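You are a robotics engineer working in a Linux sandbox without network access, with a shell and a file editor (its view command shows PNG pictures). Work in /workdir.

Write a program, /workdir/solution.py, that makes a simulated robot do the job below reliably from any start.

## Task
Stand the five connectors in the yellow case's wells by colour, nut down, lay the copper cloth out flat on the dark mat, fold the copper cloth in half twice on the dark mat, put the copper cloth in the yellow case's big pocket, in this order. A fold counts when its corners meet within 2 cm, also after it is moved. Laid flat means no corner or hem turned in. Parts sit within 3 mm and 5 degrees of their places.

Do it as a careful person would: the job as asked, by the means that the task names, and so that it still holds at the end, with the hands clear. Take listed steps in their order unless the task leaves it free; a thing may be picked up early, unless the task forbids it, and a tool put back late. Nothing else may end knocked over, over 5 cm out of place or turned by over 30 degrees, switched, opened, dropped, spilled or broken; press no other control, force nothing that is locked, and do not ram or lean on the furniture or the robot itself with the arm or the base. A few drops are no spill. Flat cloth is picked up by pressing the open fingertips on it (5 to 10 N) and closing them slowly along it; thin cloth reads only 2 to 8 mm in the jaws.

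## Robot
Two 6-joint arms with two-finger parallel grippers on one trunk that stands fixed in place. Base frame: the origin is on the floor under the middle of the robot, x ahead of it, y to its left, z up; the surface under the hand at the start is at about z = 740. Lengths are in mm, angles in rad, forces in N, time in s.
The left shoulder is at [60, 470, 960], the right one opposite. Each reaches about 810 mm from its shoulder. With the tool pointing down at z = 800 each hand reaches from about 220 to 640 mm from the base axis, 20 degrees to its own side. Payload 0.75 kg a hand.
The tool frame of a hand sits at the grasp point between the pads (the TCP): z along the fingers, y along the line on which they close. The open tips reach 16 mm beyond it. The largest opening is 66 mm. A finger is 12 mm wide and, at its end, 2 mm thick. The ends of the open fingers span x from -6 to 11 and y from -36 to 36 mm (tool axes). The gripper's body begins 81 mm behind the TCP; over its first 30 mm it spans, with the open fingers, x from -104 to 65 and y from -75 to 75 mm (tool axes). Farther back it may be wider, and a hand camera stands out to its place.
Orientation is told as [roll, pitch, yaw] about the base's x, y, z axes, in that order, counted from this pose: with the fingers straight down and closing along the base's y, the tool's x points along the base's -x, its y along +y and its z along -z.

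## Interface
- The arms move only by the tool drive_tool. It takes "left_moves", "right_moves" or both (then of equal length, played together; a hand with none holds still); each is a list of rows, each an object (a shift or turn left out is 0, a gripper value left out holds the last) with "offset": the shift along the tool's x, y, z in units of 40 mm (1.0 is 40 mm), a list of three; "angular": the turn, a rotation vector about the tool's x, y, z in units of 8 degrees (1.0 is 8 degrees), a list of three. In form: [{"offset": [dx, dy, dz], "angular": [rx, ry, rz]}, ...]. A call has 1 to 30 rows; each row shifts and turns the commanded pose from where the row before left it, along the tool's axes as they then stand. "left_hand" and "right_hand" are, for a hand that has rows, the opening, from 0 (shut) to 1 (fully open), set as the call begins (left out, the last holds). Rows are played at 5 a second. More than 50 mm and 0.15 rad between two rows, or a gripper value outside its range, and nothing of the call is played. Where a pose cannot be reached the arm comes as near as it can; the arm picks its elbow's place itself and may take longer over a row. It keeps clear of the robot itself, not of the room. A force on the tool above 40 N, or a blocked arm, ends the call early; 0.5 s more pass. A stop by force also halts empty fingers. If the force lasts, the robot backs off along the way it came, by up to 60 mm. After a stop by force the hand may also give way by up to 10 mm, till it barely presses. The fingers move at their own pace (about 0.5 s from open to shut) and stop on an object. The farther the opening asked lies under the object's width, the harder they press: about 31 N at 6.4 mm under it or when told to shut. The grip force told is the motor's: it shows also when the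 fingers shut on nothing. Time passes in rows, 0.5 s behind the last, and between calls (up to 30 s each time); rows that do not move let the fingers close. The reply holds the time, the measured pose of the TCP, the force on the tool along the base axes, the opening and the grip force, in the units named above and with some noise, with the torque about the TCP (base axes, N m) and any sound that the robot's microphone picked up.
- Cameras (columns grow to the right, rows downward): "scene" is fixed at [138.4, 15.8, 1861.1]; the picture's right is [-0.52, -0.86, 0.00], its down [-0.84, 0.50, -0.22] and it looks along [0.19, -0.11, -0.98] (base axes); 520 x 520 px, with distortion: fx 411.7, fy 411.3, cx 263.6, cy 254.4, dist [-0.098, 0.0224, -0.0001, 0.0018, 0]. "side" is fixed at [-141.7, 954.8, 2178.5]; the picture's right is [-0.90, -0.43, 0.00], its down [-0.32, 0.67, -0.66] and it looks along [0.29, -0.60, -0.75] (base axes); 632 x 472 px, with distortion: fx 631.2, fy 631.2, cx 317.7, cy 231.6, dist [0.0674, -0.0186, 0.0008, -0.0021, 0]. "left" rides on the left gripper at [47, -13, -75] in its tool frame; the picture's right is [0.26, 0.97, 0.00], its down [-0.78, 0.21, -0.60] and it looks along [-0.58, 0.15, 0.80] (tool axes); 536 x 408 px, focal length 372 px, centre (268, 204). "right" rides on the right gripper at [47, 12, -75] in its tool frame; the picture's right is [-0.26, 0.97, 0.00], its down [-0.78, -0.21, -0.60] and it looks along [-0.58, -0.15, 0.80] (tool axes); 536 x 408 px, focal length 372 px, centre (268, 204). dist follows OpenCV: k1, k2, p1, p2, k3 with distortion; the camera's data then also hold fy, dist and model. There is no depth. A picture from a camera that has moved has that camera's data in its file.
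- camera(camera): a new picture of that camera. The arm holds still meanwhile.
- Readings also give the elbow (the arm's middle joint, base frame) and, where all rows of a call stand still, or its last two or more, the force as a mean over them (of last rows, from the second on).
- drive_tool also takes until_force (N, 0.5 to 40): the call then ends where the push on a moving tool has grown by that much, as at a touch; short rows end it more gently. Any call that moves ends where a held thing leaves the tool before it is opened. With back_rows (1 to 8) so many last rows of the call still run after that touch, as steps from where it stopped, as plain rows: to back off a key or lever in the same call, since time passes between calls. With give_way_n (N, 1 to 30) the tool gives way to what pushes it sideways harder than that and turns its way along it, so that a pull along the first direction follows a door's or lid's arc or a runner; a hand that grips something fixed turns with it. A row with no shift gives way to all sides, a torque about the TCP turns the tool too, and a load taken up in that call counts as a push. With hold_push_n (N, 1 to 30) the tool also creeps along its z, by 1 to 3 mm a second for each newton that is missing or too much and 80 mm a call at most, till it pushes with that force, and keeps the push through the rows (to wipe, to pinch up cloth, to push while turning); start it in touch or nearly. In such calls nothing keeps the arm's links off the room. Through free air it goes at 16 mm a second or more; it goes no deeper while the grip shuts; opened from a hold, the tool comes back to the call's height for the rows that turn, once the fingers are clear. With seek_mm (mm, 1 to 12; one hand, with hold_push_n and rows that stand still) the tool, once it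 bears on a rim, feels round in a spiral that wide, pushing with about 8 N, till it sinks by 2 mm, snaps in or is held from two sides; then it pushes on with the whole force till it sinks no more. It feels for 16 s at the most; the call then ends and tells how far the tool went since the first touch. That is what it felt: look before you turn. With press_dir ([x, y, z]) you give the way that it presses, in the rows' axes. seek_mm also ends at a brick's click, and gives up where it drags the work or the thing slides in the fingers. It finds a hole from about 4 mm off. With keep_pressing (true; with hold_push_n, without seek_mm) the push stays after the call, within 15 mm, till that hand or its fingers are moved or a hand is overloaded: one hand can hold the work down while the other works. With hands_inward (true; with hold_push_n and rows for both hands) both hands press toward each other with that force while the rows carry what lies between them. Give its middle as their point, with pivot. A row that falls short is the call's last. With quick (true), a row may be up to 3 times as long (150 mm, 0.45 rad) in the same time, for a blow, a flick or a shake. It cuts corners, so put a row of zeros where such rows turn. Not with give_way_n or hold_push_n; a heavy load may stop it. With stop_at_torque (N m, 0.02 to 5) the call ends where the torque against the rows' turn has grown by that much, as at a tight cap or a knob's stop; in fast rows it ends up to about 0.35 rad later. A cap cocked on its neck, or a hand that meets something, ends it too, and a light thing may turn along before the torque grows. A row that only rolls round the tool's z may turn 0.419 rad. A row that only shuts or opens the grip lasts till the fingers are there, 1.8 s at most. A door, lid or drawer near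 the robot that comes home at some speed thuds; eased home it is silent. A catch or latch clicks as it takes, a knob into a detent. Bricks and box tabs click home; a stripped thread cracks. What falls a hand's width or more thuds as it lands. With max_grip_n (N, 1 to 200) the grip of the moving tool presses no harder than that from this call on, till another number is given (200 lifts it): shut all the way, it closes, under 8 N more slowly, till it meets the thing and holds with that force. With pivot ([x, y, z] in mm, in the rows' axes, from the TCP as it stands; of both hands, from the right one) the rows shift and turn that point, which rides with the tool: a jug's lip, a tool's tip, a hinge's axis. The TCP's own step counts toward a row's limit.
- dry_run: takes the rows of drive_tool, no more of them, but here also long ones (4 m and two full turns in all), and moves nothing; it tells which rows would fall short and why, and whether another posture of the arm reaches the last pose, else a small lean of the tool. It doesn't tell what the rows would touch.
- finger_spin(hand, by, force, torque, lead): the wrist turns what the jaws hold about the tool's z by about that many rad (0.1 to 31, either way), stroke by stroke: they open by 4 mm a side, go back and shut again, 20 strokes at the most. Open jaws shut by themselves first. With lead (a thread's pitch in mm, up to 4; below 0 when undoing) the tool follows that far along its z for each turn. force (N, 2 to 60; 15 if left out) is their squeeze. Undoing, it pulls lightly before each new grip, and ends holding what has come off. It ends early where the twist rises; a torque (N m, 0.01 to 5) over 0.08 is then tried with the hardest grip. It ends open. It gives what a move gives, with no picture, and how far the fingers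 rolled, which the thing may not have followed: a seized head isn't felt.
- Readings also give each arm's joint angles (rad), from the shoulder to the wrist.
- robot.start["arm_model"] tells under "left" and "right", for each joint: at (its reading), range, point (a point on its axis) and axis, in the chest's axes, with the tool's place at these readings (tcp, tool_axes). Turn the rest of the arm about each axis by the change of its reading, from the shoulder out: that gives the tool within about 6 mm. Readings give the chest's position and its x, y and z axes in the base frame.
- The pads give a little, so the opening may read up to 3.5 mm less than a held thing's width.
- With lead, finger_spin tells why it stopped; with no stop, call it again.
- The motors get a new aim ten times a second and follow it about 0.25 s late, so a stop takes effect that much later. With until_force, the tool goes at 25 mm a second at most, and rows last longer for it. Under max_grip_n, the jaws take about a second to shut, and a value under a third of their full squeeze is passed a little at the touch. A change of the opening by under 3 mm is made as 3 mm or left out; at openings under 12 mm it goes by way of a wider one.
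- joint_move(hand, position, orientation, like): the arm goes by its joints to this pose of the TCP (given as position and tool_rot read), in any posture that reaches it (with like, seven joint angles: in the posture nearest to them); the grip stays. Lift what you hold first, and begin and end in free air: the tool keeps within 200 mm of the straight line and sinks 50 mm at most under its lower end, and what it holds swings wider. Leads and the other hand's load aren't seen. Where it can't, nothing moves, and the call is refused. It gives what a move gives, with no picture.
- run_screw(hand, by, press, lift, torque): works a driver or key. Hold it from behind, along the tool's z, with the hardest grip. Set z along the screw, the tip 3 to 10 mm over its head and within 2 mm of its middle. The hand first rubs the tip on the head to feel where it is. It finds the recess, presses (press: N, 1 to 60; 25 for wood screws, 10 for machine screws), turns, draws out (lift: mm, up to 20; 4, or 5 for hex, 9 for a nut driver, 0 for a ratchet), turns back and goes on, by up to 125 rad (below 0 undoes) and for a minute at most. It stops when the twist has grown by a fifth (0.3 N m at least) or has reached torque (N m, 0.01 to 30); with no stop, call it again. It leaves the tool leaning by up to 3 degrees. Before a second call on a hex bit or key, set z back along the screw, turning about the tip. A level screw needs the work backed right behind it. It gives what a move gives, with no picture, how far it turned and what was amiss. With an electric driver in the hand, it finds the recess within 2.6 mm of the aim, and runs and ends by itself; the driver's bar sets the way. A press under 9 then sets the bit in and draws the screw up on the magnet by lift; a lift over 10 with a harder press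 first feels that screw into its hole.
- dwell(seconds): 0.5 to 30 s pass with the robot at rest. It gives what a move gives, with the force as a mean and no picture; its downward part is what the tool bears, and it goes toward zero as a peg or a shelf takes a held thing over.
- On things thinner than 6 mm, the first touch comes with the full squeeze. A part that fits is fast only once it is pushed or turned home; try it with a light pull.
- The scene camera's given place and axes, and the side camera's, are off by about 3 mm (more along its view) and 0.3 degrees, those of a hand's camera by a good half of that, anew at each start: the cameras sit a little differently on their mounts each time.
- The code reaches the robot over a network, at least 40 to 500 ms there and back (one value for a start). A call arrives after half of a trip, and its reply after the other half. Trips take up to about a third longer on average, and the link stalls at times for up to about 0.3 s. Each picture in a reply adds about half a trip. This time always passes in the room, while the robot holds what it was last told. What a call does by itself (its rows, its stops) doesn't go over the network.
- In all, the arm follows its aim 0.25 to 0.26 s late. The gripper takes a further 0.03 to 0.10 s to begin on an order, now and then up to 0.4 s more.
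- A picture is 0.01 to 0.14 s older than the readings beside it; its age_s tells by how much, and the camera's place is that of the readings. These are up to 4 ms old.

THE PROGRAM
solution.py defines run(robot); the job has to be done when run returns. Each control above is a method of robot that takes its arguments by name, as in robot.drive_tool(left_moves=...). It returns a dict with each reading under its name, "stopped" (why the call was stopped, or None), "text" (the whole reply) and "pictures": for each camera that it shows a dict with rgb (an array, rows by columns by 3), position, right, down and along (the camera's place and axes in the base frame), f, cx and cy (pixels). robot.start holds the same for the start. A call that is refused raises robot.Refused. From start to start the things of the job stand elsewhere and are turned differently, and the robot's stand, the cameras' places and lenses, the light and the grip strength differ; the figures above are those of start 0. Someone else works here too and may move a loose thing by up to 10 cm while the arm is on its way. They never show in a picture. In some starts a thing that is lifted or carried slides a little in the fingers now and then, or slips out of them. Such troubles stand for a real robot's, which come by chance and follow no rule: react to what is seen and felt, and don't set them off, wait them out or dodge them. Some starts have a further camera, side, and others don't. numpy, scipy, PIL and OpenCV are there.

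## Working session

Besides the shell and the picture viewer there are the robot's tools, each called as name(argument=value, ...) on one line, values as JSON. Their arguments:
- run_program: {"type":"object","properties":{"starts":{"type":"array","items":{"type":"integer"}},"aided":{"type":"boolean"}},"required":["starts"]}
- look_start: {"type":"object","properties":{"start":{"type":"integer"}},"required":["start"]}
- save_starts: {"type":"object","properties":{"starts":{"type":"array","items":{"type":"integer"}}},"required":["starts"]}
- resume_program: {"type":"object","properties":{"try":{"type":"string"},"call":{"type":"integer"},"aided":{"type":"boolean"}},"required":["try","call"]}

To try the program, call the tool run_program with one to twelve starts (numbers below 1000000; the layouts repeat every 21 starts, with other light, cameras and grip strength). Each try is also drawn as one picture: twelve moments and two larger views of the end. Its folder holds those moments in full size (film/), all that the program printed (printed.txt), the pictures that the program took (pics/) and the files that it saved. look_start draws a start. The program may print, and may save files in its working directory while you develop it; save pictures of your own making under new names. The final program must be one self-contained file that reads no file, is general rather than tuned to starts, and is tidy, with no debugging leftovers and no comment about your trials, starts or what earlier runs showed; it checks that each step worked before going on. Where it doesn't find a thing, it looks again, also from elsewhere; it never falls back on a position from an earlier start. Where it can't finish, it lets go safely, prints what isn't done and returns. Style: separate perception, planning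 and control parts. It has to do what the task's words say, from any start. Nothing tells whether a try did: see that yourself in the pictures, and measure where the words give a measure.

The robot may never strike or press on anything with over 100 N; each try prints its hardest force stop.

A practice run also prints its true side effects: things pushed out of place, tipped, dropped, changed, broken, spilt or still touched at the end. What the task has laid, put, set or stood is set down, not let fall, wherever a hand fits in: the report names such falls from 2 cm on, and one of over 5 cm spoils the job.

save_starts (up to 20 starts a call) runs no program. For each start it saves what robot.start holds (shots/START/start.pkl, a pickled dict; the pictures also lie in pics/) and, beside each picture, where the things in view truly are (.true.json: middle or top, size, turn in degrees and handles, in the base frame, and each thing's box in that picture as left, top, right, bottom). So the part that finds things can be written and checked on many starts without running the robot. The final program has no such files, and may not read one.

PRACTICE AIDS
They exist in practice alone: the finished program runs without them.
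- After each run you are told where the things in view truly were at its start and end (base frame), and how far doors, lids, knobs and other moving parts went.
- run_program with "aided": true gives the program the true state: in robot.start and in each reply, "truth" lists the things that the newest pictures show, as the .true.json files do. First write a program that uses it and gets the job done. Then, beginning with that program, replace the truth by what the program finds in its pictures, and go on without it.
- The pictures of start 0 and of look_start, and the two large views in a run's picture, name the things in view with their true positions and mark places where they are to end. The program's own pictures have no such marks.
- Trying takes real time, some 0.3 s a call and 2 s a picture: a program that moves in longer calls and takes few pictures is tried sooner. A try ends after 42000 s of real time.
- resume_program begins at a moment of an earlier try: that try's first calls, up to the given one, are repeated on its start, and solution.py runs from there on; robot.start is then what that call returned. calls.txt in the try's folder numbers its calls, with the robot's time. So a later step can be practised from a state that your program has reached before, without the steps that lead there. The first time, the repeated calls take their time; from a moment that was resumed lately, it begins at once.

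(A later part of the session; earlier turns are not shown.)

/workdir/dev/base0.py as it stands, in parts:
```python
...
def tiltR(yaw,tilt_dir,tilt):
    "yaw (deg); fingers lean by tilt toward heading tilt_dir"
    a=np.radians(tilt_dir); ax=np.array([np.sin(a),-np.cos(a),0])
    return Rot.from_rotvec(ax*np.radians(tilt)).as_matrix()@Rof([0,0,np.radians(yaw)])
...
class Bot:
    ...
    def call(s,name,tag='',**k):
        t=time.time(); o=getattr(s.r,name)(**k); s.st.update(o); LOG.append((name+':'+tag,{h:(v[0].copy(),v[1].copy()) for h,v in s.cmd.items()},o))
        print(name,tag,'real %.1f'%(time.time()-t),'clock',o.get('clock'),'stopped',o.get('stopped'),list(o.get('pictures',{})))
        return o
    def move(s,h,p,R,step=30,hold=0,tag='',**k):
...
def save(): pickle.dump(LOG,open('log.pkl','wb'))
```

```bash
cd /workdir/runs/003_start0; ls -R; cut -c1-260 printed.txt; cat calls.txt | cut -c1-200
```

```text
.:
calls.txt
film
film.png
log.pkl
pics
printed.txt
solution.py

./film:
00_0s.png
01_0s.png
02_8s.png
03_8s.png
04_8s.png
05_15s.png
06_15s.png
07_17s.png
08_17s.png
09_17s.png
10_18s.png
11_18s.png

./pics:
000_left.json
000_left.png
000_right.json
000_right.png
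000_scene.json
000_scene.png
000_side.json
000_side.png
004_right.json
004_right.png
013_scene.json
013_scene.png
['Refused', '__class__', '__delattr__', '__dict__', '__dir__', '__doc__', '__eq__', '__firstlineno__', '__format__', '__ge__', '__getattr__', '__getattribute__', '__getstate__', '__gt__', '__hash__', '__init__', '__init_subclass__', '__le__', '__lt__', '__modu
drive_tool  real 1.3 clock 1.4 stopped None []
   want [ 300. -400. 1000.] err [2.  0.8 3.4] [ 0.23 -0.57 -0.11] F [-0.5, 0.7, 0.9] q [0.284, -0.34, 0.0, 2.11, 0.0, 1.361, 0.286]
clock: 1.4
left_position: [351.1, -14.1, 947.1]
left_tool_rot: [0.023, 0.017, -0.007]
left_wrist_force: [2.2, -3.7, -0.2]
left_ft_torque: [0.04, 0.04, -0.01]
left_finger_gap: 65.9
left_grip_force: 0.0
left_joint angles: [1.028, 0.925, 0.0, 0.464, 0.003, 1.78, 1.021]
left_elbow: [202.1, 234.0, 1092.9]
right_position: [302.0, -399.2, 1003.4]
right_tool_rot: [0.004, -0.01, -0.002]
right_wrist_force: [-0.5, 0.7, 0.9]
right_ft_torque: [-0.01, 0.02, -0.02]
right_finger_gap: 65.9
right_grip_force: 0.0
right_joint angles: [0.284, -0.34, 0.0, 2.11, 0.0, 1.361, 0.286]
right_elbow: [18.1, -482.0, 1263.1]
right joints allow a turn about the tool's z of: [2.793, -3.316]
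chest position: [0.1, 0.0, 959.9]
chest axes: [[1.0, 0.0, 0.0], [0.0, 1.0, 0.0], [0.0, 0.0, 1.0]]
drive_tool  real 1.0 clock 2.5 stopped None []
   want [ 300. -400. 1000.] err [2.4 0.6 2.3] [ 0.23 -0.57 -0.11] F [-0.7, 0.3, 1.8] q [0.283, -0.339, 0.0, 2.112, 0.0, 1.358, 0.284]
drive_tool  real 1.6 clock 4.2 stopped None []
   want [ 300. -400. 1000.] err [2.2 0.5 2. ] [ 0.23 -0.52 -0.11] F [-0.5, 0.8, 0.9] q [0.283, -0.339, 0.0, 2.114, 0.0, 1.358, 0.284]
camera  real 0.9 clock None stopped None ['right']
taken
dwell  real 2.8 clock 7.7 stopped None []
clock: 7.7
left_position: [351.0, -13.8, 947.2]
left_tool_rot: [0.023, 0.017, -0.007]
left_wrist_force: [1.5, -2.0, 0.4]
left_mean force: [1.71, -2.85, 0.41]
left_ft_torque: [0.03, -0.06, 0.02]
left_finger_gap: 65.9
left_grip_force: 0.1
left_joint angles: [1.028, 0.923, 0.0, 0.466, 0.003, 1.78, 1.021]
left_elbow: [202.1, 234.0, 1092.9]
right_position: [302.1, -399.7, 1001.5]
right_tool_rot: [0.002, -0.007, -0.002]
right_wrist_force: [0.5, -0.2, 0.8]
right_mean force: [0.02, 0.36, 0.85]
right_ft_torque: [-0.02, 0.05, 0.0]
right_finger_gap: 65.9
right_grip_force: 0.0
right_joint angles: [0.283, -0.339, 0.0, 2.115, 0.0, 1.358, 0.284]
right_elbow: [18.1, -482.0, 1263.1]
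chest position: [0.1, 0.0, 959.9]
chest axes: [[1.0, 0.0, 0.0], [0.0, 1.0, 0.0], [0.0, 0.0, 1.0]]
drive_tool  real 1.7 clock 9.2 stopped None []
   want [ 300. -375.  920.] err [ 1.6 -1.6  2.8] [ 0.17 -0.57 -0.11] F [1.0, -0.9, 0.4] q [0.368, -0.218, 0.0, 2.286, 0.0, 1.063, 0.368]
drive_tool  real 1.4 clock 10.7 stopped None []
   want [ 320. -375.  860.] err [1.7 2.  3.3] [ 0.17 -0.57 -0.11] F [0.8, 1.0, 1.3] q [0.354, -0.026, 0.0, 2.318, 0.0, 0.84, 0.354]
drive_tool  real 1.0 clock 11.8 stopped None []
   want [ 320. -375.  860.] err [1.9 2.  2.8] [ 0.17 -0.57 -0.11] F [-0.1, 0.9, 1.2] q [0.354, -0.023, 0.0, 2.32, 0.0, 0.836, 0.354]
drive_tool  real 2.8 clock 14.9 stopped None []
   want [380. 290. 950.] err [-0.6 -2.1 -2.9] [-0.4   0.4   0.23] F [2.1, -1.6, 0.2] q [0.513, 0.094, 0.0, 1.838, 0.01, 1.211, 0.511]
drive_tool  real 1.8 clock 16.7 stopped None []
   want [400. 290. 860.] err [-0.8 -4.4  5.4] [-0.97 -0.52 -0.  ] F [0.8, -0.6, 1.0] q [0.492, 0.262, 0.0, 1.909, 0.014, 0.956, 0.483]
camera  real 1.0 clock None stopped None ['scene']
dry_run  real 0.6 clock None stopped None []
{'stopped': None, 'text': 'left hand would fall short: row 1 (row 1: joint 2 at its end (1 is at the shoulder); short by 237.0 mm and 0.0 rad; no clear posture reaches the last pose from here)', 'left hand would fall short': 'row 1 (row 1: joint 2 at its end (
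1 1.4 s drive_tool
2 2.5 s drive_tool
3 4.2 s drive_tool
4 4.5 s camera
5 7.7 s dwell
6 9.2 s drive_tool
7 10.7 s drive_tool
8 11.8 s drive_tool
9 14.9 s drive_tool
10 16.7 s drive_tool
11 17.1 s camera
12 17.7 s dry_run
```

```bash
cd /workdir; cat dev/base0.py > solution.py; cat >> solution.py <<'E'
def run(robot):
    b=Bot(robot)
    def look(h,p,R):
        b.move(h,p,R,hold=1); b.call('camera',camera=h)
    try:
        for p,y,td,t in [([300,-400,1000],0,0,0),([300,-375,920],0,0,0),([310,-375,850],0,0,0),([320,-375,830],0,0,0),([320,-335,830],0,0,0),([320,-420,850],0,0,0),
                  ([320,-420,900],40,0,0),([320,-420,900],90,0,0),([320,-340,900],-40,0,0),([320,-300,900],-90,0,0),([340,-380,950],0,180,20),([320,-380,950],0,0,0),([250,-380,950],0,0,0),([250,-340,850],0,0,0),
                  ([300,-250,950],0,0,0),([300,-250,950],45,0,0),([400,-200,950],45,0,0),([350,-100,950],45,45,10),([420,-100,900],45,45,20),([420,-400,1000],0,180,20),([500,-400,1000],0,180,30),
                  ([270,-560,900],0,0,0),([300,-580,830],0,0,0),([240,-520,830],0,0,0),([300,-500,1000],0,0,0)]:
            look('right',p,tiltR(y,td,t))
        for p,y,td,t in [([380,290,1000],0,0,0),([380,290,900],0,0,0),([400,290,850],0,0,0),([330,220,830],0,0,0),([480,330,830],0,0,0),([400,290,900],-60,0,0),([400,290,900],60,0,0),([350,200,1000],-45,0,0),([300,100,1000],-45,0,0),([300,50,1000],-20,0,0),([420,100,900],-45,-45,20),([350,400,1000],0,0,0)]:
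            look('left',p,tiltR(y,td,t))
        b.call('camera',camera='scene'); b.call('camera',camera='side')
    finally: save()
E
```

```text
(no output)
```

run_program(starts=[0,3])

```text
start 0: the program ran to its end; ended at 112 s after 76 calls; force stops 0; side effects: none; picture: runs/004_start0/film.png
truly, at the start (base frame, mm): red attenuator middle [313.0, -580.0, 768.0], turned -94.0 degrees; orange attenuator middle [222.0, -409.0, 768.0], turned -172.0 degrees; blue attenuator middle [226.0, -301.0, 768.0], turned -99.0 degrees; white finned load middle [253.0, -523.0, 769.0], turned -159.0 degrees; green stub aerial middle [259.0, -344.0, 780.0], turned -52.0 degrees; copper cloth middle [429.0, 304.0, 762.0], its own corners [[524.0, 330.0, 741.0], [429.0, 302.0, 741.0], [327.0, 242.0, 741.0], [506.0, 333.0, 760.0]], 19% lying open; dark mat top [430.0, -30.0, 742.0], turned -90.0 degrees; yellow case's big pocket top [465.0, -375.0, 744.0], turned -90.0 degrees; yellow case middle [435.0, -375.0, 757.0], turned -90.0 degrees; leaflet middle [777.0, 18.0, 873.0], turned -97.0 degrees
truly, at the end (base frame, mm): red attenuator middle [313.0, -580.0, 768.0], turned -94.0 degrees; orange attenuator middle [222.0, -409.0, 768.0], turned -172.0 degrees; blue attenuator middle [226.0, -301.0, 768.0], turned -99.0 degrees; white finned load middle [253.0, -523.0, 769.0], turned -159.0 degrees; green stub aerial middle [259.0, -344.0, 780.0], turned -52.0 degrees; copper cloth middle [429.0, 304.0, 762.0], its own corners [[524.0, 330.0, 741.0], [429.0, 302.0, 741.0], [327.0, 242.0, 741.0], [506.0, 333.0, 760.0]], 19% lying open; dark mat top [430.0, -30.0, 742.0], turned -90.0 degrees; yellow case's big pocket top [465.0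, -375.0, 744.0], turned -90.0 degrees; yellow case middle [435.0, -375.0, 757.0], turned -90.0 degrees
2, 0.501]
camera  real 1.0 clock None stopped None ['left']
drive_tool  real 1.5 clock 78.6 stopped None []
   want [400. 290. 850.] err [-4.2 -3.   1.8] [-0.97  0.11  0.12] F [-1.2, 0.3, 0.0] q [0.49, 0.283, 0.0, 1.93, 0.019, 0.922, 0.48]
camera  real 0.7 clock None stopped None ['left']
drive_tool  real 1.9 clock 81.2 stopped None []
   want [330. 220. 830.] err [ 0.7 -2.7  4.9] [-1.09 -0.23  0.11] F [0.4, -0.5, 0.2] q [0.744, 0.283, 0.0, 2.004, 0.016, 0.84, 0.733]
camera  real 0.7 clock None stopped None ['left']
drive_tool  real 2.5 clock 84.3 stopped None []
   want [480. 330. 830.] err [-5.1 -1.3 -1.1] [-1.03  0.4   0.18] F [-2.8, 0.1, 1.1] q [0.319, 0.48, 0.0, 1.691, 0.023, 0.972, 0.311]
camera  real 0.8 clock None stopped None ['left']
drive_tool  real 2.8 clock 87.8 stopped None []
   want [400. 290. 900.] err [ 0.8 -0.1 -3. ] [-0.71  0.65  0.52] F [3.4, -1.0, -0.7] q [0.478, 0.216, 0.0, 1.854, 0.017, 1.075, -0.569]
camera  real 0.9 clock None stopped None ['left']
drive_tool  real 4.3 clock 93.1 stopped None []
   want [400. 290. 900.] err [-0.9  0.  -2.9] [-0.64  0.5   0.1 ] F [1.1, -0.4, -1.3] q [0.482, 0.211, 0.0, 1.861, 0.017, 1.073, 1.522]
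camera  real 1.1 clock None stopped None ['left']
drive_tool  real 3.9 clock 97.9 stopped None []
   want [ 350.  200. 1000.] err [-1.6  3.5 -7.2] [0.07 1.05 0.83] F [0.0, 0.5, -1.5] q [0.74, 0.14, 0.0, 1.618, 0.012, 1.398, -0.033]
camera  real 0.8 clock None stopped None ['left']
drive_tool  real 1.9 clock 100.5 stopped None []
   want [ 300.  100. 1000.] err [-0.9  3.6  1.1] [-0.53  0.04  0.19] F [-1.4, 3.3, -1.0] q [0.99, 0.272, 0.0, 1.405, 0.005, 1.459, 0.206]
camera  real 0.8 clock None stopped None ['left']
drive_tool  real 1.8 clock 103.0 stopped None []
   want [ 300.   50. 1000.] err [0.3 4.4 2.1] [-0.27 -0.08 -0.11] F [-2.0, 3.2, -0.2] q [1.045, 0.429, 0.0, 1.162, 0.002, 1.546, 0.695]
camera  real 0.7 clock None stopped None ['left']
drive_tool  real 2.2 clock 106.0 stopped None []
   want [420. 100. 900.] err [-0.5 -1.3  5.1] [-0.55 -0.17  0.44] F [1.2, -0.5, 0.2] q [0.803, 0.403, 0.0, 1.581, -0.003, 0.801, 0.026]
camera  real 0.9 clock None stopped None ['left']
drive_tool  real 3.1 clock 109.9 stopped None []
   want [ 350.  400. 1000.] err [-2.1 -0.2 -3.8] [-1.09  0.29  0.  ] F [2.3, -1.0, 0.4] q [0.225, -0.182, 0.0, 1.986, 0.021, 1.337, 0.22]
camera  real 0.7 clock None stopped None ['left']
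camera  real 1.1 clock None stopped None ['scene']
camera  real 1.1 clock None stopped None ['side']

start 3: the program ran to its end; ended at 81 s after 76 calls; force stops 0; side effects: none; picture: runs/004_start3/film.png
truly, at the start (base frame, mm): red attenuator middle [417.0, -635.0, 768.0], turned -1.0 degrees; orange attenuator middle [291.0, -512.0, 768.0], turned -87.0 degrees; blue attenuator middle [296.0, -447.0, 768.0], turned 178.0 degrees; white finned load middle [381.0, -587.0, 769.0], turned -72.0 degrees; green stub aerial middle [304.0, -318.0, 780.0], turned 170.0 degrees; copper cloth middle [471.0, 295.0, 761.0], its own corners [[546.0, 360.0, 749.0], [461.0, 302.0, 741.0], [380.0, 218.0, 741.0], [530.0, 288.0, 752.0]], 17% lying open; dark mat top [480.0, -80.0, 742.0], turned -90.0 degrees; yellow case's big pocket top [515.0, -425.0, 744.0], turned -90.0 degrees; yellow case middle [485.0, -425.0, 757.0], turned -90.0 degrees
truly, at the end (base frame, mm): red attenuator middle [417.0, -635.0, 768.0], turned -1.0 degrees; orange attenuator middle [291.0, -512.0, 768.0], turned -87.0 degrees; blue attenuator middle [296.0, -447.0, 768.0], turned 178.0 degrees; white finned load middle [381.0, -587.0, 769.0], turned -72.0 degrees; green stub aerial middle [304.0, -318.0, 780.0], turned 170.0 degrees; copper cloth middle [471.0, 295.0, 761.0], its own corners [[546.0, 360.0, 749.0], [461.0, 302.0, 741.0], [380.0, 218.0, 741.0], [530.0, 288.0, 752.0]], 17% lying open; dark mat top [480.0, -80.0, 742.0], turned -90.0 degrees; yellow case's big pocket top [515.0, -425.0, 744.0], turned -90.0 degrees; yellow case middle [485.0, -425.0, 757.0], turned -90.0 degrees
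058, 0.501]
camera  real 0.5 clock None stopped None ['left']
drive_tool  real 1.1 clock 56.3 stopped None []
   want [400. 290. 850.] err [-0.9 -3.2  3.3] [-0.97 -0.4  -0.06] F [-0.9, -0.2, 1.0] q [0.49, 0.284, 0.0, 1.923, 0.016, 0.92, 0.478]
camera  real 0.4 clock None stopped None ['left']
drive_tool  real 1.5 clock 58.0 stopped None []
   want [330. 220. 830.] err [ 3.6 -4.   5.3] [-1.2  -0.69 -0.12] F [-0.1, -0.6, 0.7] q [0.744, 0.286, 0.0, 1.998, 0.01, 0.834, 0.735]
camera  real 0.5 clock None stopped None ['left']
drive_tool  real 2.0 clock 60.3 stopped None []
   want [480. 330. 830.] err [-5.3 -5.1 -1.7] [-0.97  0.11  0.12] F [-2.8, 0.4, 0.1] q [0.33, 0.482, 0.0, 1.693, 0.019, 0.963, 0.318]
camera  real 0.6 clock None stopped None ['left']
drive_tool  real 2.3 clock 63.0 stopped None []
   want [400. 290. 900.] err [ 0.5 -1.1 -3.5] [-0.65  0.55  0.7 ] F [2.4, -1.5, -0.4] q [0.482, 0.218, 0.0, 1.852, 0.016, 1.075, -0.564]
camera  real 0.4 clock None stopped None ['left']
drive_tool  real 3.8 clock 67.5 stopped None []
   want [400. 290. 900.] err [-0.4 -1.  -2.8] [-0.79  0.46 -0.3 ] F [2.6, -1.4, -1.4] q [0.482, 0.213, 0.0, 1.857, 0.019, 1.072, 1.513]
camera  real 0.7 clock None stopped None ['left']
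drive_tool  real 3.7 clock 71.6 stopped None []
   want [ 350.  200. 1000.] err [ 0.2  4.3 -7.9] [0.04 0.93 0.6 ] F [-0.9, 0.1, -1.4] q [0.737, 0.143, 0.0, 1.618, 0.01, 1.395, -0.04]
camera  real 0.4 clock None stopped None ['left']
drive_tool  real 1.5 clock 73.3 stopped None []
   want [ 300.  100. 1000.] err [-0.9  4.8 -0.4] [-0.49  0.08  0.02] F [-1.2, 2.6, -1.5] q [0.988, 0.269, 0.0, 1.415, 0.007, 1.452, 0.201]
camera  real 0.6 clock None stopped None ['left']
drive_tool  real 1.4 clock 75.0 stopped None []
   want [ 300.   50. 1000.] err [-0.4  3.7  1.5] [-0.04 -0.11 -0.17] F [-1.7, 4.6, -1.2] q [1.049, 0.435, 0.0, 1.157, 0.0, 1.55, 0.696]
camera  real 0.4 clock None stopped None ['left']
drive_tool  real 1.8 clock 77.1 stopped None []
   want [420. 100. 900.] err [ 0.3 -1.1  4.9] [-0.99 -0.31  0.42] F [-0.2, -1.3, 1.4] q [0.801, 0.4, 0.0, 1.588, 0.0, 0.789, 0.023]
camera  real 0.4 clock None stopped None ['left']
drive_tool  real 2.7 clock 80.2 stopped None []
   want [ 350.  400. 1000.] err [ 0.8  1.3 -1.6] [-1.26  0.17 -0.23] F [2.9, -0.2, 0.8] q [0.216, -0.176, 0.0, 1.974, 0.024, 1.342, 0.206]
camera  real 0.6 clock None stopped None ['left']
camera  real 0.6 clock None stopped None ['scene']
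camera  real 0.8 clock None stopped None ['side']
```

```bash
cd /workdir; ls runs; ls runs/*_start3/pics | tr '\n' ' '
```

```text
003_start0
004_start0
004_start3
000_left.json 000_left.png 000_right.json 000_right.png 000_scene.json 000_scene.png 000_side.json 000_side.png 002_right.json 002_right.png 004_right.json 004_right.png 006_right.json 006_right.png 009_right.json 009_right.png 011_right.json 011_right.png 013_right.json 013_right.png 015_right.json 015_right.png 018_right.json 018_right.png 020_right.json 020_right.png 023_right.json 023_right.png 025_right.json 025_right.png 028_right.json 028_right.png 030_right.json 030_right.png 032_right.json 032_right.png 035_right.json 035_right.png 037_right.json 037_right.png 039_right.json 039_right.png 042_right.json 042_right.png 044_right.json 044_right.png 046_right.json 046_right.png 049_right.json 049_right.png 051_right.json 051_right.png 053_right.json 053_right.png 056_right.json 056_right.png 058_right.json 058_right.png 061_left.json 061_left.png 063_left.json 063_left.png 065_left.json 065_left.png 067_left.json 067_left.png 070_left.json 070_left.png 072_left.json 072_left.png 075_left.json 075_left.png 077_left.json 077_left.png 080_left.json 080_left.png 082_left.json 082_left.png 084_left.json 084_left.png 087_left.json 087_left.png 088_scene.json 088_scene.png 089_side.json 089_side.png 
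```

```bash
cd /workdir; cat > dev/tile.py <<'E'
import sys,cv2,numpy as np,os
# tile.py out cols scale files...
out,cols,sc=sys.argv[1],int(sys.argv[2]),float(sys.argv[3]); fs=sys.argv[4:]
ims=[]
for f in fs:
    im=cv2.imread(f); im=cv2.resize(im,None,fx=sc,fy=sc,interpolation=cv2.INTER_AREA if sc<1 else cv2.INTER_CUBIC)
    cv2.putText(im,os.path.basename(f)[:-4][:22],(3,14),0,0.45,(0,255,255),1); ims.append(im)
H=max(i.shape[0] for i in ims);W=max(i.shape[1] for i in ims)
ims=[np.pad(i,((0,H-i.shape[0]),(0,W-i.shape[1]),(0,0))) for i in ims]
while len(ims)%cols: ims.append(np.zeros((H,W,3),np.uint8))
cv2.imwrite(out,np.vstack([np.hstack(ims[i:i+cols]) for i in range(0,len(ims),cols)]))
E
cd runs/004_start0/pics; python3 /workdir/dev/tile.py /workdir/pics/a.png 3 1 $(ls *_right.png | sed -n '3,5p;14,15p;24,27p');  python3 /workdir/dev/tile.py /workdir/pics/b.png 3 1 $(ls *_left.png | sed -n '2,10p')
```

```text
(no output)
```

View /workdir/pics/a.png

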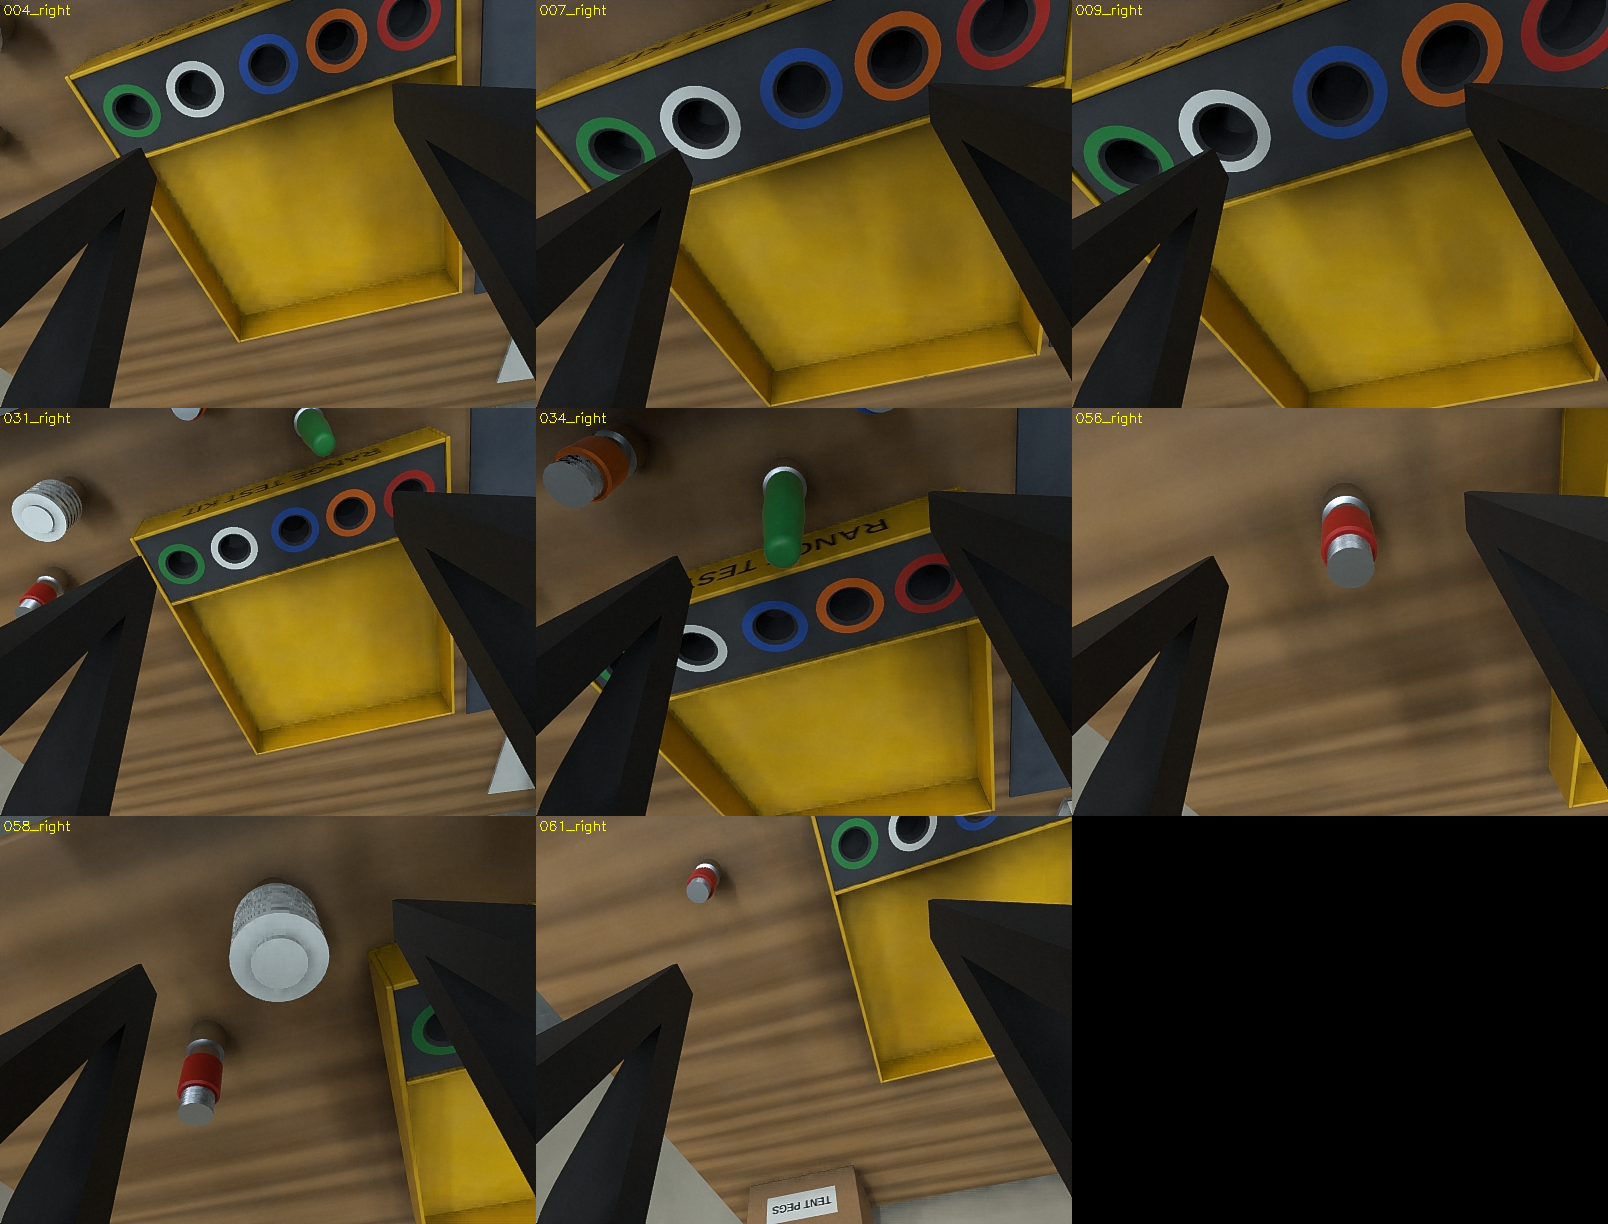

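View /workdir/pics/b.png

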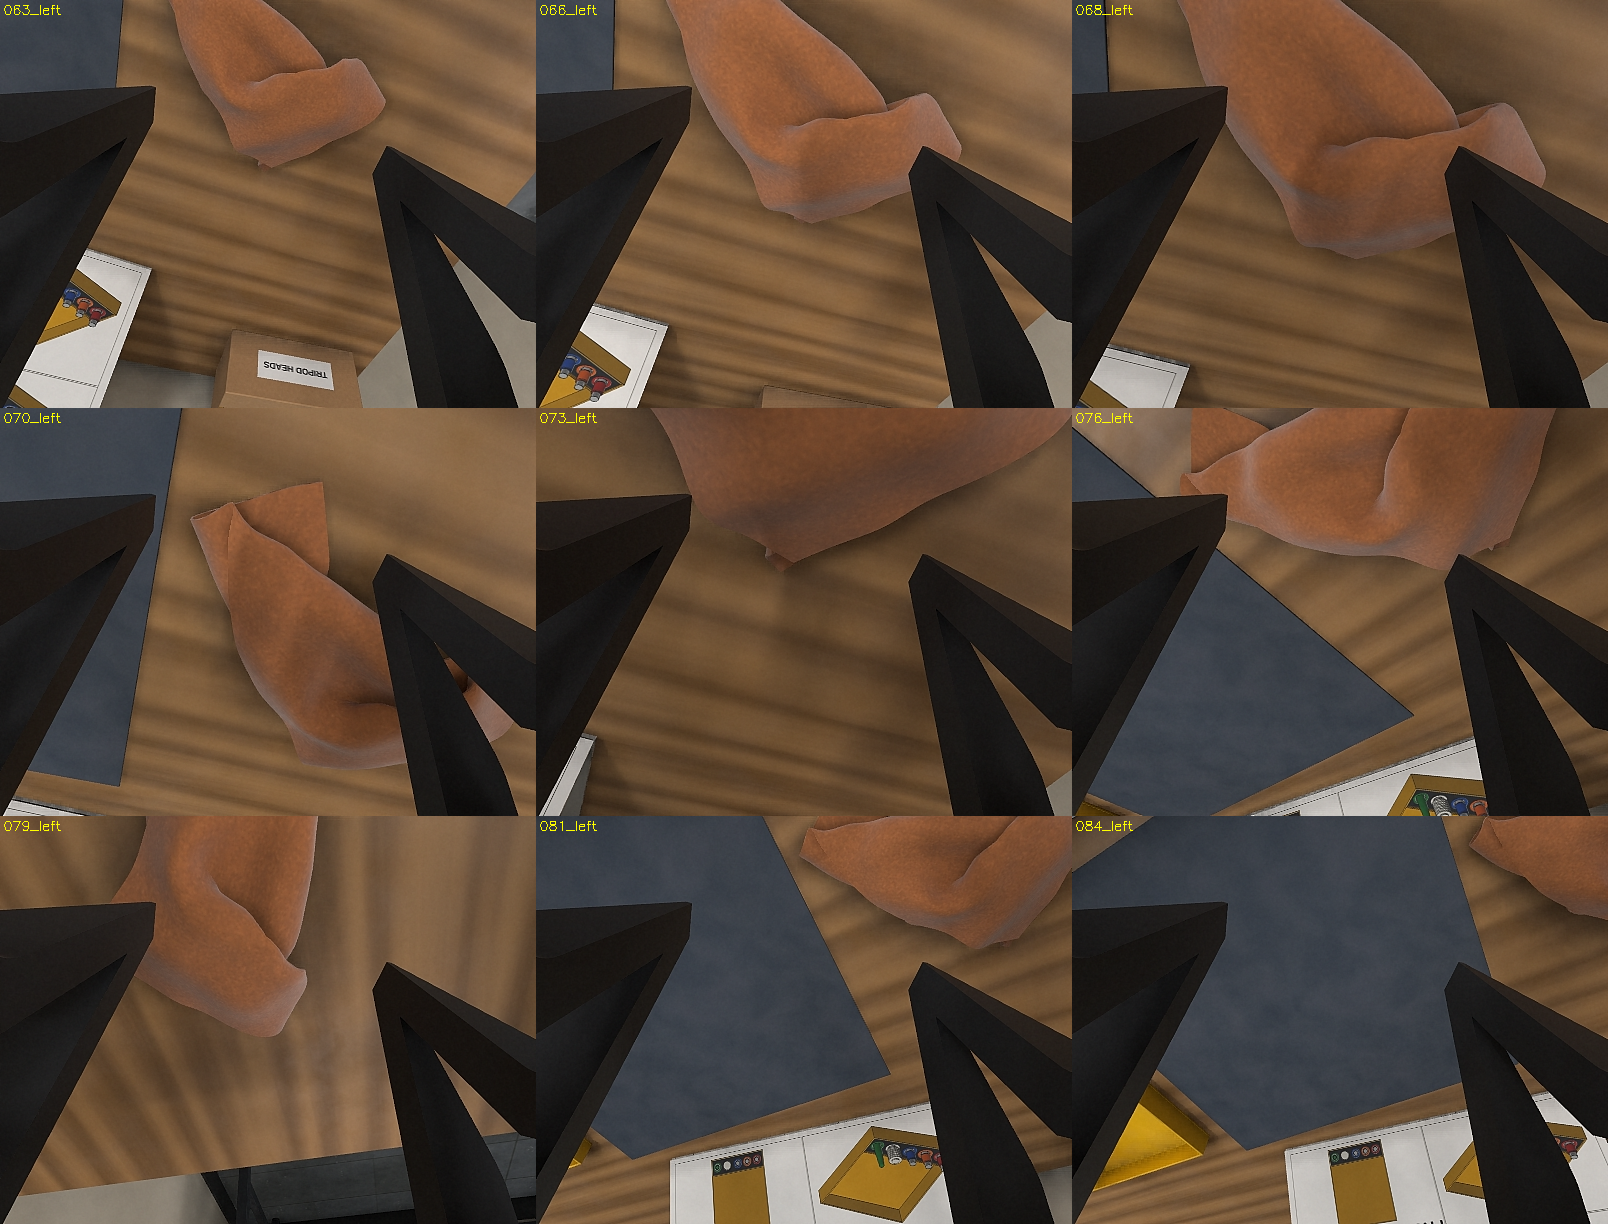

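```bash
cd /workdir; cat > dev/u.py <<'E'
import numpy as np,cv2,pickle,json,glob
from scipy.spatial.transform import Rotation as Rot
from scipy.optimize import least_squares
np.set_printoptions(suppress=True,precision=2,linewidth=200)
R0=np.diag([-1.,1,-1])
def Rof(rpy): return Rot.from_euler('xyz',rpy).as_matrix()@R0
def shots(run):
    L=pickle.load(open(run+'/log.pkl','rb')); st={}; out=[]
    for n,c,o in L:
        st={**st,**{k:v for k,v in o.items() if k!='pictures'}}
        for cam,p in o.get('pictures',{}).items(): out.append((cam,p,st))
    return out
def truth(i):
    th={}
    for f in glob.glob(f'/workdir/shots/{i}/pics/*.true.json'):
        for t in json.load(open(f))['things']: th[t['name']]=t
    return th
E
cat > dev/t1.py <<'E'
from u import *
S=[s for s in shots('../runs/004_start0') if s[0]=='right']
im=S[13][1]['rgb'][:,:,::-1]
a=cv2.resize(im[0:220,110:480],None,fx=4,fy=4,interpolation=cv2.INTER_CUBIC)
im=S[4][1]['rgb'][:,:,::-1]
b=cv2.resize(im[0:200,80:450],None,fx=4,fy=4,interpolation=cv2.INTER_CUBIC)
cv2.imwrite('../pics/a.png',np.clip(np.vstack([a,b])*1.5,0,255).astype(np.uint8))
for cam,p,st in S[:3]:
    R=Rof(st['right_tool_rot']); print(R.T@(p['position']-st['right_position']),R.T@p['right'],R.T@p['down'],R.T@p['along'])
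E
cd dev; python3 t1.py
```

```text
[ 48.56  13.56 -76.65] [-0.25  0.97 -0.  ] [-0.78 -0.21 -0.6 ] [-0.58 -0.15  0.8 ]
[ 48.47  13.61 -76.33] [-0.26  0.97  0.  ] [-0.78 -0.2  -0.6 ] [-0.58 -0.15  0.8 ]
[ 48.46  13.91 -76.43] [-0.26  0.97 -0.  ] [-0.78 -0.2  -0.6 ] [-0.58 -0.15  0.8 ]
```

View /workdir/pics/a.png

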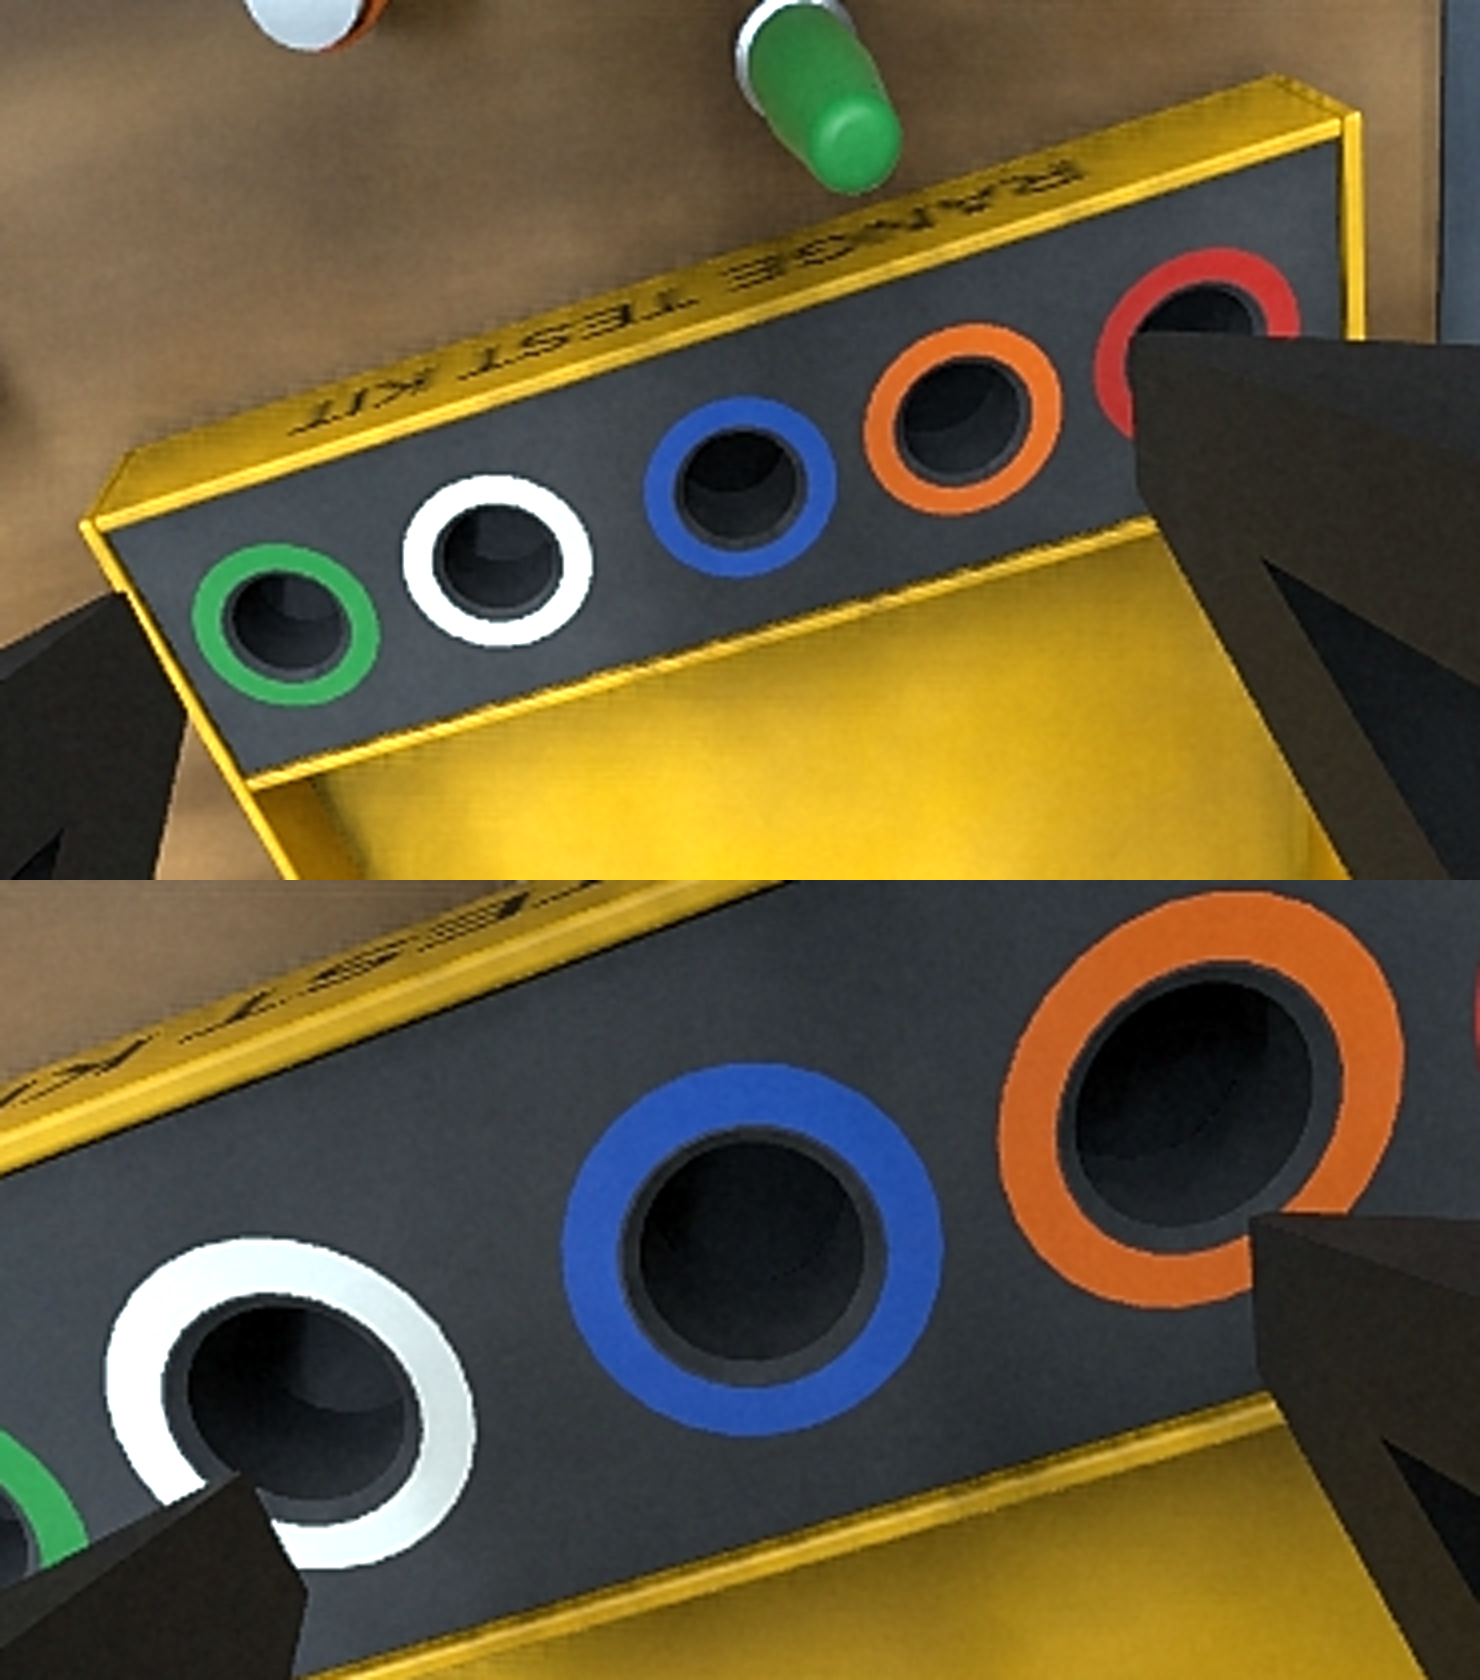

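```bash
cd /workdir/dev; cat > t2.py <<'E'
from u import *
def proj(p,P):
    M=np.array([p['right'],p['down'],p['along']]); c=(np.atleast_2d(P)-p['position'])@M.T; x=c[:,:2]/c[:,2:]
    if 'dist' in p:
        k1,k2,p1,p2,k3=p['dist']; r=(x**2).sum(1); a,b=x.T
        x=np.c_[a*(1+k1*r+k2*r*r)+2*p1*a*b+p2*(r+2*a*a), b*(1+k1*r+k2*r*r)+p1*(r+2*b*b)+2*p2*a*b]
    return x*[p['f'],p.get('fy',p['f'])]+[p['cx'],p['cy']]
def samp(p,P):
    u=proj(p,P).round().astype(int); H,W=p['rgb'].shape[:2]; ok=(u[:,0]>=0)&(u[:,0]<W)&(u[:,1]>=0)&(u[:,1]<H)
    return np.median(p['rgb'][u[ok,1],u[ok,0]],0) if ok.any() else np.zeros(3)
def grid(c,w,h,z): 
    g=np.stack(np.meshgrid(np.linspace(-w,w,15),np.linspace(-h,h,15)),-1).reshape(-1,2)+c; return np.c_[g,np.full(len(g),z)]
for i in range(21):
    s=pickle.load(open(f'../shots/{i}/start.pkl','rb')); t=truth(i); p=s['pictures']['scene']
    m=np.array(t['dark mat']['top'][:2]); c=np.array(t["yellow case's big pocket"]['top'][:2]); cl=np.array(t['copper cloth']['centre'][:2])
    print(i,'mat',samp(p,grid(m+[100,-100],80,80,742)),'wood',samp(p,grid(m+[180,420],50,100,740)),'yel',samp(p,grid(c+[0,50],80,40,744)),'cloth',samp(p,grid(cl,25,25,770)),'| R yel',samp(s['pictures']['right'],grid(c,50,50,744)),'L mat',samp(s['pictures']['left'],grid(m,50,50,744)),end=' ')
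    for h in('left','right'):
        q=s['pictures'][h]; R=Rof(s[h+'_tool_rot']); print((R.T@(q['position']-s[h+'_position'])).round(1),(R.T@q['along']).round(3)*100,end='')
    print()
E
python3 t2.py
```

```text
0 mat [47. 53. 59.] wood [102.  77.  50.] yel [146. 111.  22.] cloth [96. 61. 38.] | R yel [152. 123.  21.] L mat [61. 67. 75.] [ 47.2 -12.7 -73.9] [-57.7  15.4  80.2][ 48.6  13.6 -76.7] [-57.8 -15.1  80.2]
1 mat [55. 61. 68.] wood [122.  92.  59.] yel [166. 126.  25.] cloth [120.  77.  50.] | R yel [142. 105.  21.] L mat [49. 57. 65.] [ 47.2 -12.5 -74. ] [-57.9  15.2  80.1][ 47.2  10.8 -76.6] [-57.8 -15.3  80.2]
2 mat [44. 52. 60.] wood [107.  82.  55.] yel [139. 109.  21.] cloth [86. 56. 40.] | R yel [124.  96.  18.] L mat [52. 59. 67.] [ 46.9 -12.3 -74.2] [-57.6  15.3  80.3][ 46.4  13.5 -76.4] [-57.6 -15.2  80.3]
3 mat [42. 52. 62.] wood [92. 77. 55.] yel [143. 121.  43.] cloth [92. 64. 42.] | R yel [194. 159.  30.] L mat [36. 36. 38.] [ 47.1 -12.2 -74.2] [-57.8  15.1  80.2][ 46.1  14.  -76.8] [-57.7 -15.3  80.2]
4 mat [46. 51. 55.] wood [105.  79.  51.] yel [158. 121.  34.] cloth [88. 55. 32.] | R yel [186. 147.  23.] L mat [56. 61. 68.] [ 47.  -12.5 -74. ] [-57.6  15.3  80.3][ 46.4  11.1 -76.5] [-57.6 -15.3  80.3]
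5 mat [51. 58. 65.] wood [110.  85.  56.] yel [153. 118.  23.] cloth [105.  69.  44.] | R yel [162. 122.  21.] L mat [66. 73. 81.] [ 47.  -12.4 -74.1] [-57.7  15.4  80.2][ 48.4  13.1 -76.3] [-57.8 -15.1  80.2]
6 mat [50. 57. 65.] wood [114.  88.  58.] yel [149. 115.  24.] cloth [104.  67.  41.] | R yel [178. 139.  26.] L mat [55. 58. 61.] [ 47.3 -12.6 -74.6] [-57.5  15.3  80.4][ 48.4  12.6 -76. ] [-57.6 -15.2  80.3]
7 mat [54. 56. 57.] wood [118.  82.  48.] yel [153. 105.  15.] cloth [109.  64.  37.] | R yel [151. 116.  17.] L mat [55. 61. 65.] [ 47.  -12.2 -74.2] [-57.6  15.1  80.3][ 47.4  13.6 -76.4] [-57.7 -15.2  80.2]
8 mat [50. 55. 62.] wood [110.  82.  53.] yel [146. 107.  21.] cloth [101.  62.  39.] | R yel [172. 134.  26.] L mat [57. 64. 72.] [ 47.2 -12.4 -74.1] [-57.7  15.3  80.2][ 45.6  12.7 -76.5] [-57.6 -15.3  80.3]
9 mat [51. 58. 64.] wood [107.  83.  53.] yel [158. 121.  23.] cloth [79. 53. 39.] | R yel [146. 111.  22.] L mat [56. 61. 68.] [ 47.2 -12.4 -74.1] [-57.6  15.1  80.4][ 46.5  11.4 -76.6] [-57.7 -15.4  80.2]
10 mat [61. 67. 73.] wood [140. 105.  67.] yel [187. 142.  30.] cloth [133.  84.  50.] | R yel [179. 139.  24.] L mat [52. 58. 63.] [ 47.2 -12.4 -74. ] [-57.7  15.2  80.2][ 47.7  13.9 -76.4] [-57.8 -15.1  80.2]
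11 mat [58. 65. 73.] wood [125.  95.  62.] yel [160. 120.  24.] cloth [121.  77.  48.] | R yel [161. 127.  25.] L mat [50. 57. 63.] [ 47.2 -12.5 -74.3] [-57.9  15.2  80.1][ 45.7  12.1 -76.4] [-57.7 -15.2  80.3]
12 mat [41. 46. 49.] wood [94. 70. 43.] yel [123.  89.  14.] cloth [93. 57. 33.] | R yel [142. 106.  16.] L mat [66. 74. 81.] [ 47.2 -12.4 -74.1] [-57.7  15.3  80.2][ 47.3  11.4 -76.4] [-57.8 -15.2  80.2]
13 mat [49. 55. 59.] wood [107.  80.  50.] yel [71. 59. 21.] cloth [103.  66.  42.] | R yel [169. 132.  24.] L mat [59. 63. 67.] [ 47.  -12.4 -74.6] [-57.9  15.2  80.1][ 47.9  12.1 -76.1] [-57.8 -15.2  80.2]
14 mat [49. 56. 62.] wood [109.  84.  54.] yel [159. 124.  24.] cloth [97. 65. 42.] | R yel [184. 142.  23.] L mat [53. 61. 66.] [ 47.3 -12.6 -74.2] [-57.7  15.3  80.2][ 47.2  13.5 -76.6] [-57.6 -15.3  80.3]
15 mat [52. 55. 59.] wood [115.  84.  53.] yel [110.  84.  24.] cloth [104.  66.  41.] | R yel [206. 157.  26.] L mat [50. 58. 64.] [ 47.  -12.5 -73.9] [-57.7  15.2  80.3][ 45.7  12.  -76.7] [-57.6 -15.4  80.2]
16 mat [54. 59. 64.] wood [118.  87.  56.] yel [177. 136.  28.] cloth [111.  69.  42.] | R yel [197. 150.  22.] L mat [59. 68. 76.] [ 46.9 -12.7 -74.4] [-57.7  15.2  80.3][ 47.7  11.3 -76.4] [-57.8 -15.4  80.2]
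17 mat [46. 50. 53.] wood [107.  78.  48.] yel [174. 131.  25.] cloth [102.  62.  35.] | R yel [162. 127.  18.] L mat [60. 66. 73.] [ 47.2 -12.4 -74.2] [-57.7  15.1  80.3][ 46.5  13.5 -76.3] [-57.7 -15.4  80.2]
18 mat [47. 53. 59.] wood [111.  85.  55.] yel [150. 115.  23.] cloth [97. 62. 37.] | R yel [142. 108.  19.] L mat [49. 56. 62.] [ 47.1 -12.7 -73.9] [-57.7  15.4  80.2][ 47.7  11.2 -76.6] [-57.7 -15.2  80.2]
19 mat [52. 57. 63.] wood [114.  85.  55.] yel [167. 127.  27.] cloth [102.  63.  39.] | R yel [34. 29. 18.] L mat [59. 66. 72.] [ 47.3 -12.5 -74.4] [-57.7  15.1  80.2][ 48.1  12.4 -76.2] [-57.7 -15.4  80.2]
20 mat [51. 56. 62.] wood [113.  85.  54.] yel [134.  99.  18.] cloth [100.  65.  40.] | R yel [152. 116.  23.] L mat [57. 63. 68.] [ 47.  -12.6 -74.1] [-57.6  15.3  80.3][ 47.5  11.5 -76.4] [-57.6 -15.3  80.3]
```

```bash
cd /workdir/dev; cat > t3.py <<'E'
from u import *
S=[s for s in shots('../runs/004_start0') if s[0]=='right']
p=S[13][1]; im=p['rgb'].astype(float)+4
b=np.log(im[...,1]/im[...,2]); Y=(b>1.0)&(im[...,0]>60)
n,lab,st,_=cv2.connectedComponentsWithStats(Y.astype(np.uint8)); k=1+np.argmax(st[1:,4]); 
pts=np.argwhere(lab==k)[:,::-1]
print(pts[np.argmax(pts@[-.3,1])],pts[np.argmax(pts@[1,1])])
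uv=np.array([[110+81/4-.375,522/4-.375],[110+1362/4-.375,113/4-.375],pts[np.argmax(pts@[1,1])]+[.3,.3],pts[np.argmax(pts@[-.5,1])]+[-.3,.3]],float)
P=np.array([[290,-488,774],[290,-262,774],[580,-262,774],[580,-488,774]],float)
K=np.array([[p['f'],0,p['cx']-.5],[0,p['f'],p['cy']-.5],[0,0,1]])
ok,rv,tv=cv2.solvePnP(P,uv,K,None); M=cv2.Rodrigues(rv)[0]; c=-M.T@tv.ravel()
print(cv2.projectPoints(P,rv,tv,K,None)[0].reshape(-1,2)-uv)
M0=np.array([p['right'],p['down'],p['along']])
print(c-p['position'],np.degrees(Rot.from_matrix(M.T@M0).as_rotvec()))
def back(u,z):
    d=M.T@np.linalg.inv(K)@[u[0],u[1],1]; return c+d*(z-c[2])/d[2]
for u in [(287,624),(192,620),(226,620),(498,560),(402,560),(433,560),(741,486),(644,486),(963,418),(1197,352),(105,533),(1338,135),(247,776),(252,790)]:
    print(back([110+u[0]/4-.375,u[1]/4-.375],773))
E
python3 t3.py
```

```text
[258 346] [453 303]
[[ 0.56  0.64]
 [-0.07 -0.43]
 [ 0.5  -0.02]
 [-1.32 -0.22]]
[ 0.24 -1.23 -2.1 ] [ 2.22 -0.3  -2.71]
[ 320.8  -462.44  773.  ]
[ 314.3  -479.05  773.  ]
[ 316.34 -472.98  773.  ]
[ 320.89 -419.55  773.  ]
[ 315.23 -436.49  773.  ]
[ 317.05 -431.03  773.  ]
[ 320.94 -372.42  773.  ]
[ 315.35 -389.24  773.  ]
[ 320.9  -331.35  773.  ]
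[ 321.89 -290.07  773.  ]
[ 293.07 -485.6   773.  ]
[ 292.83 -265.34  773.  ]
[ 350.47 -485.28  773.  ]
[ 354.   -485.87  773.  ]
```

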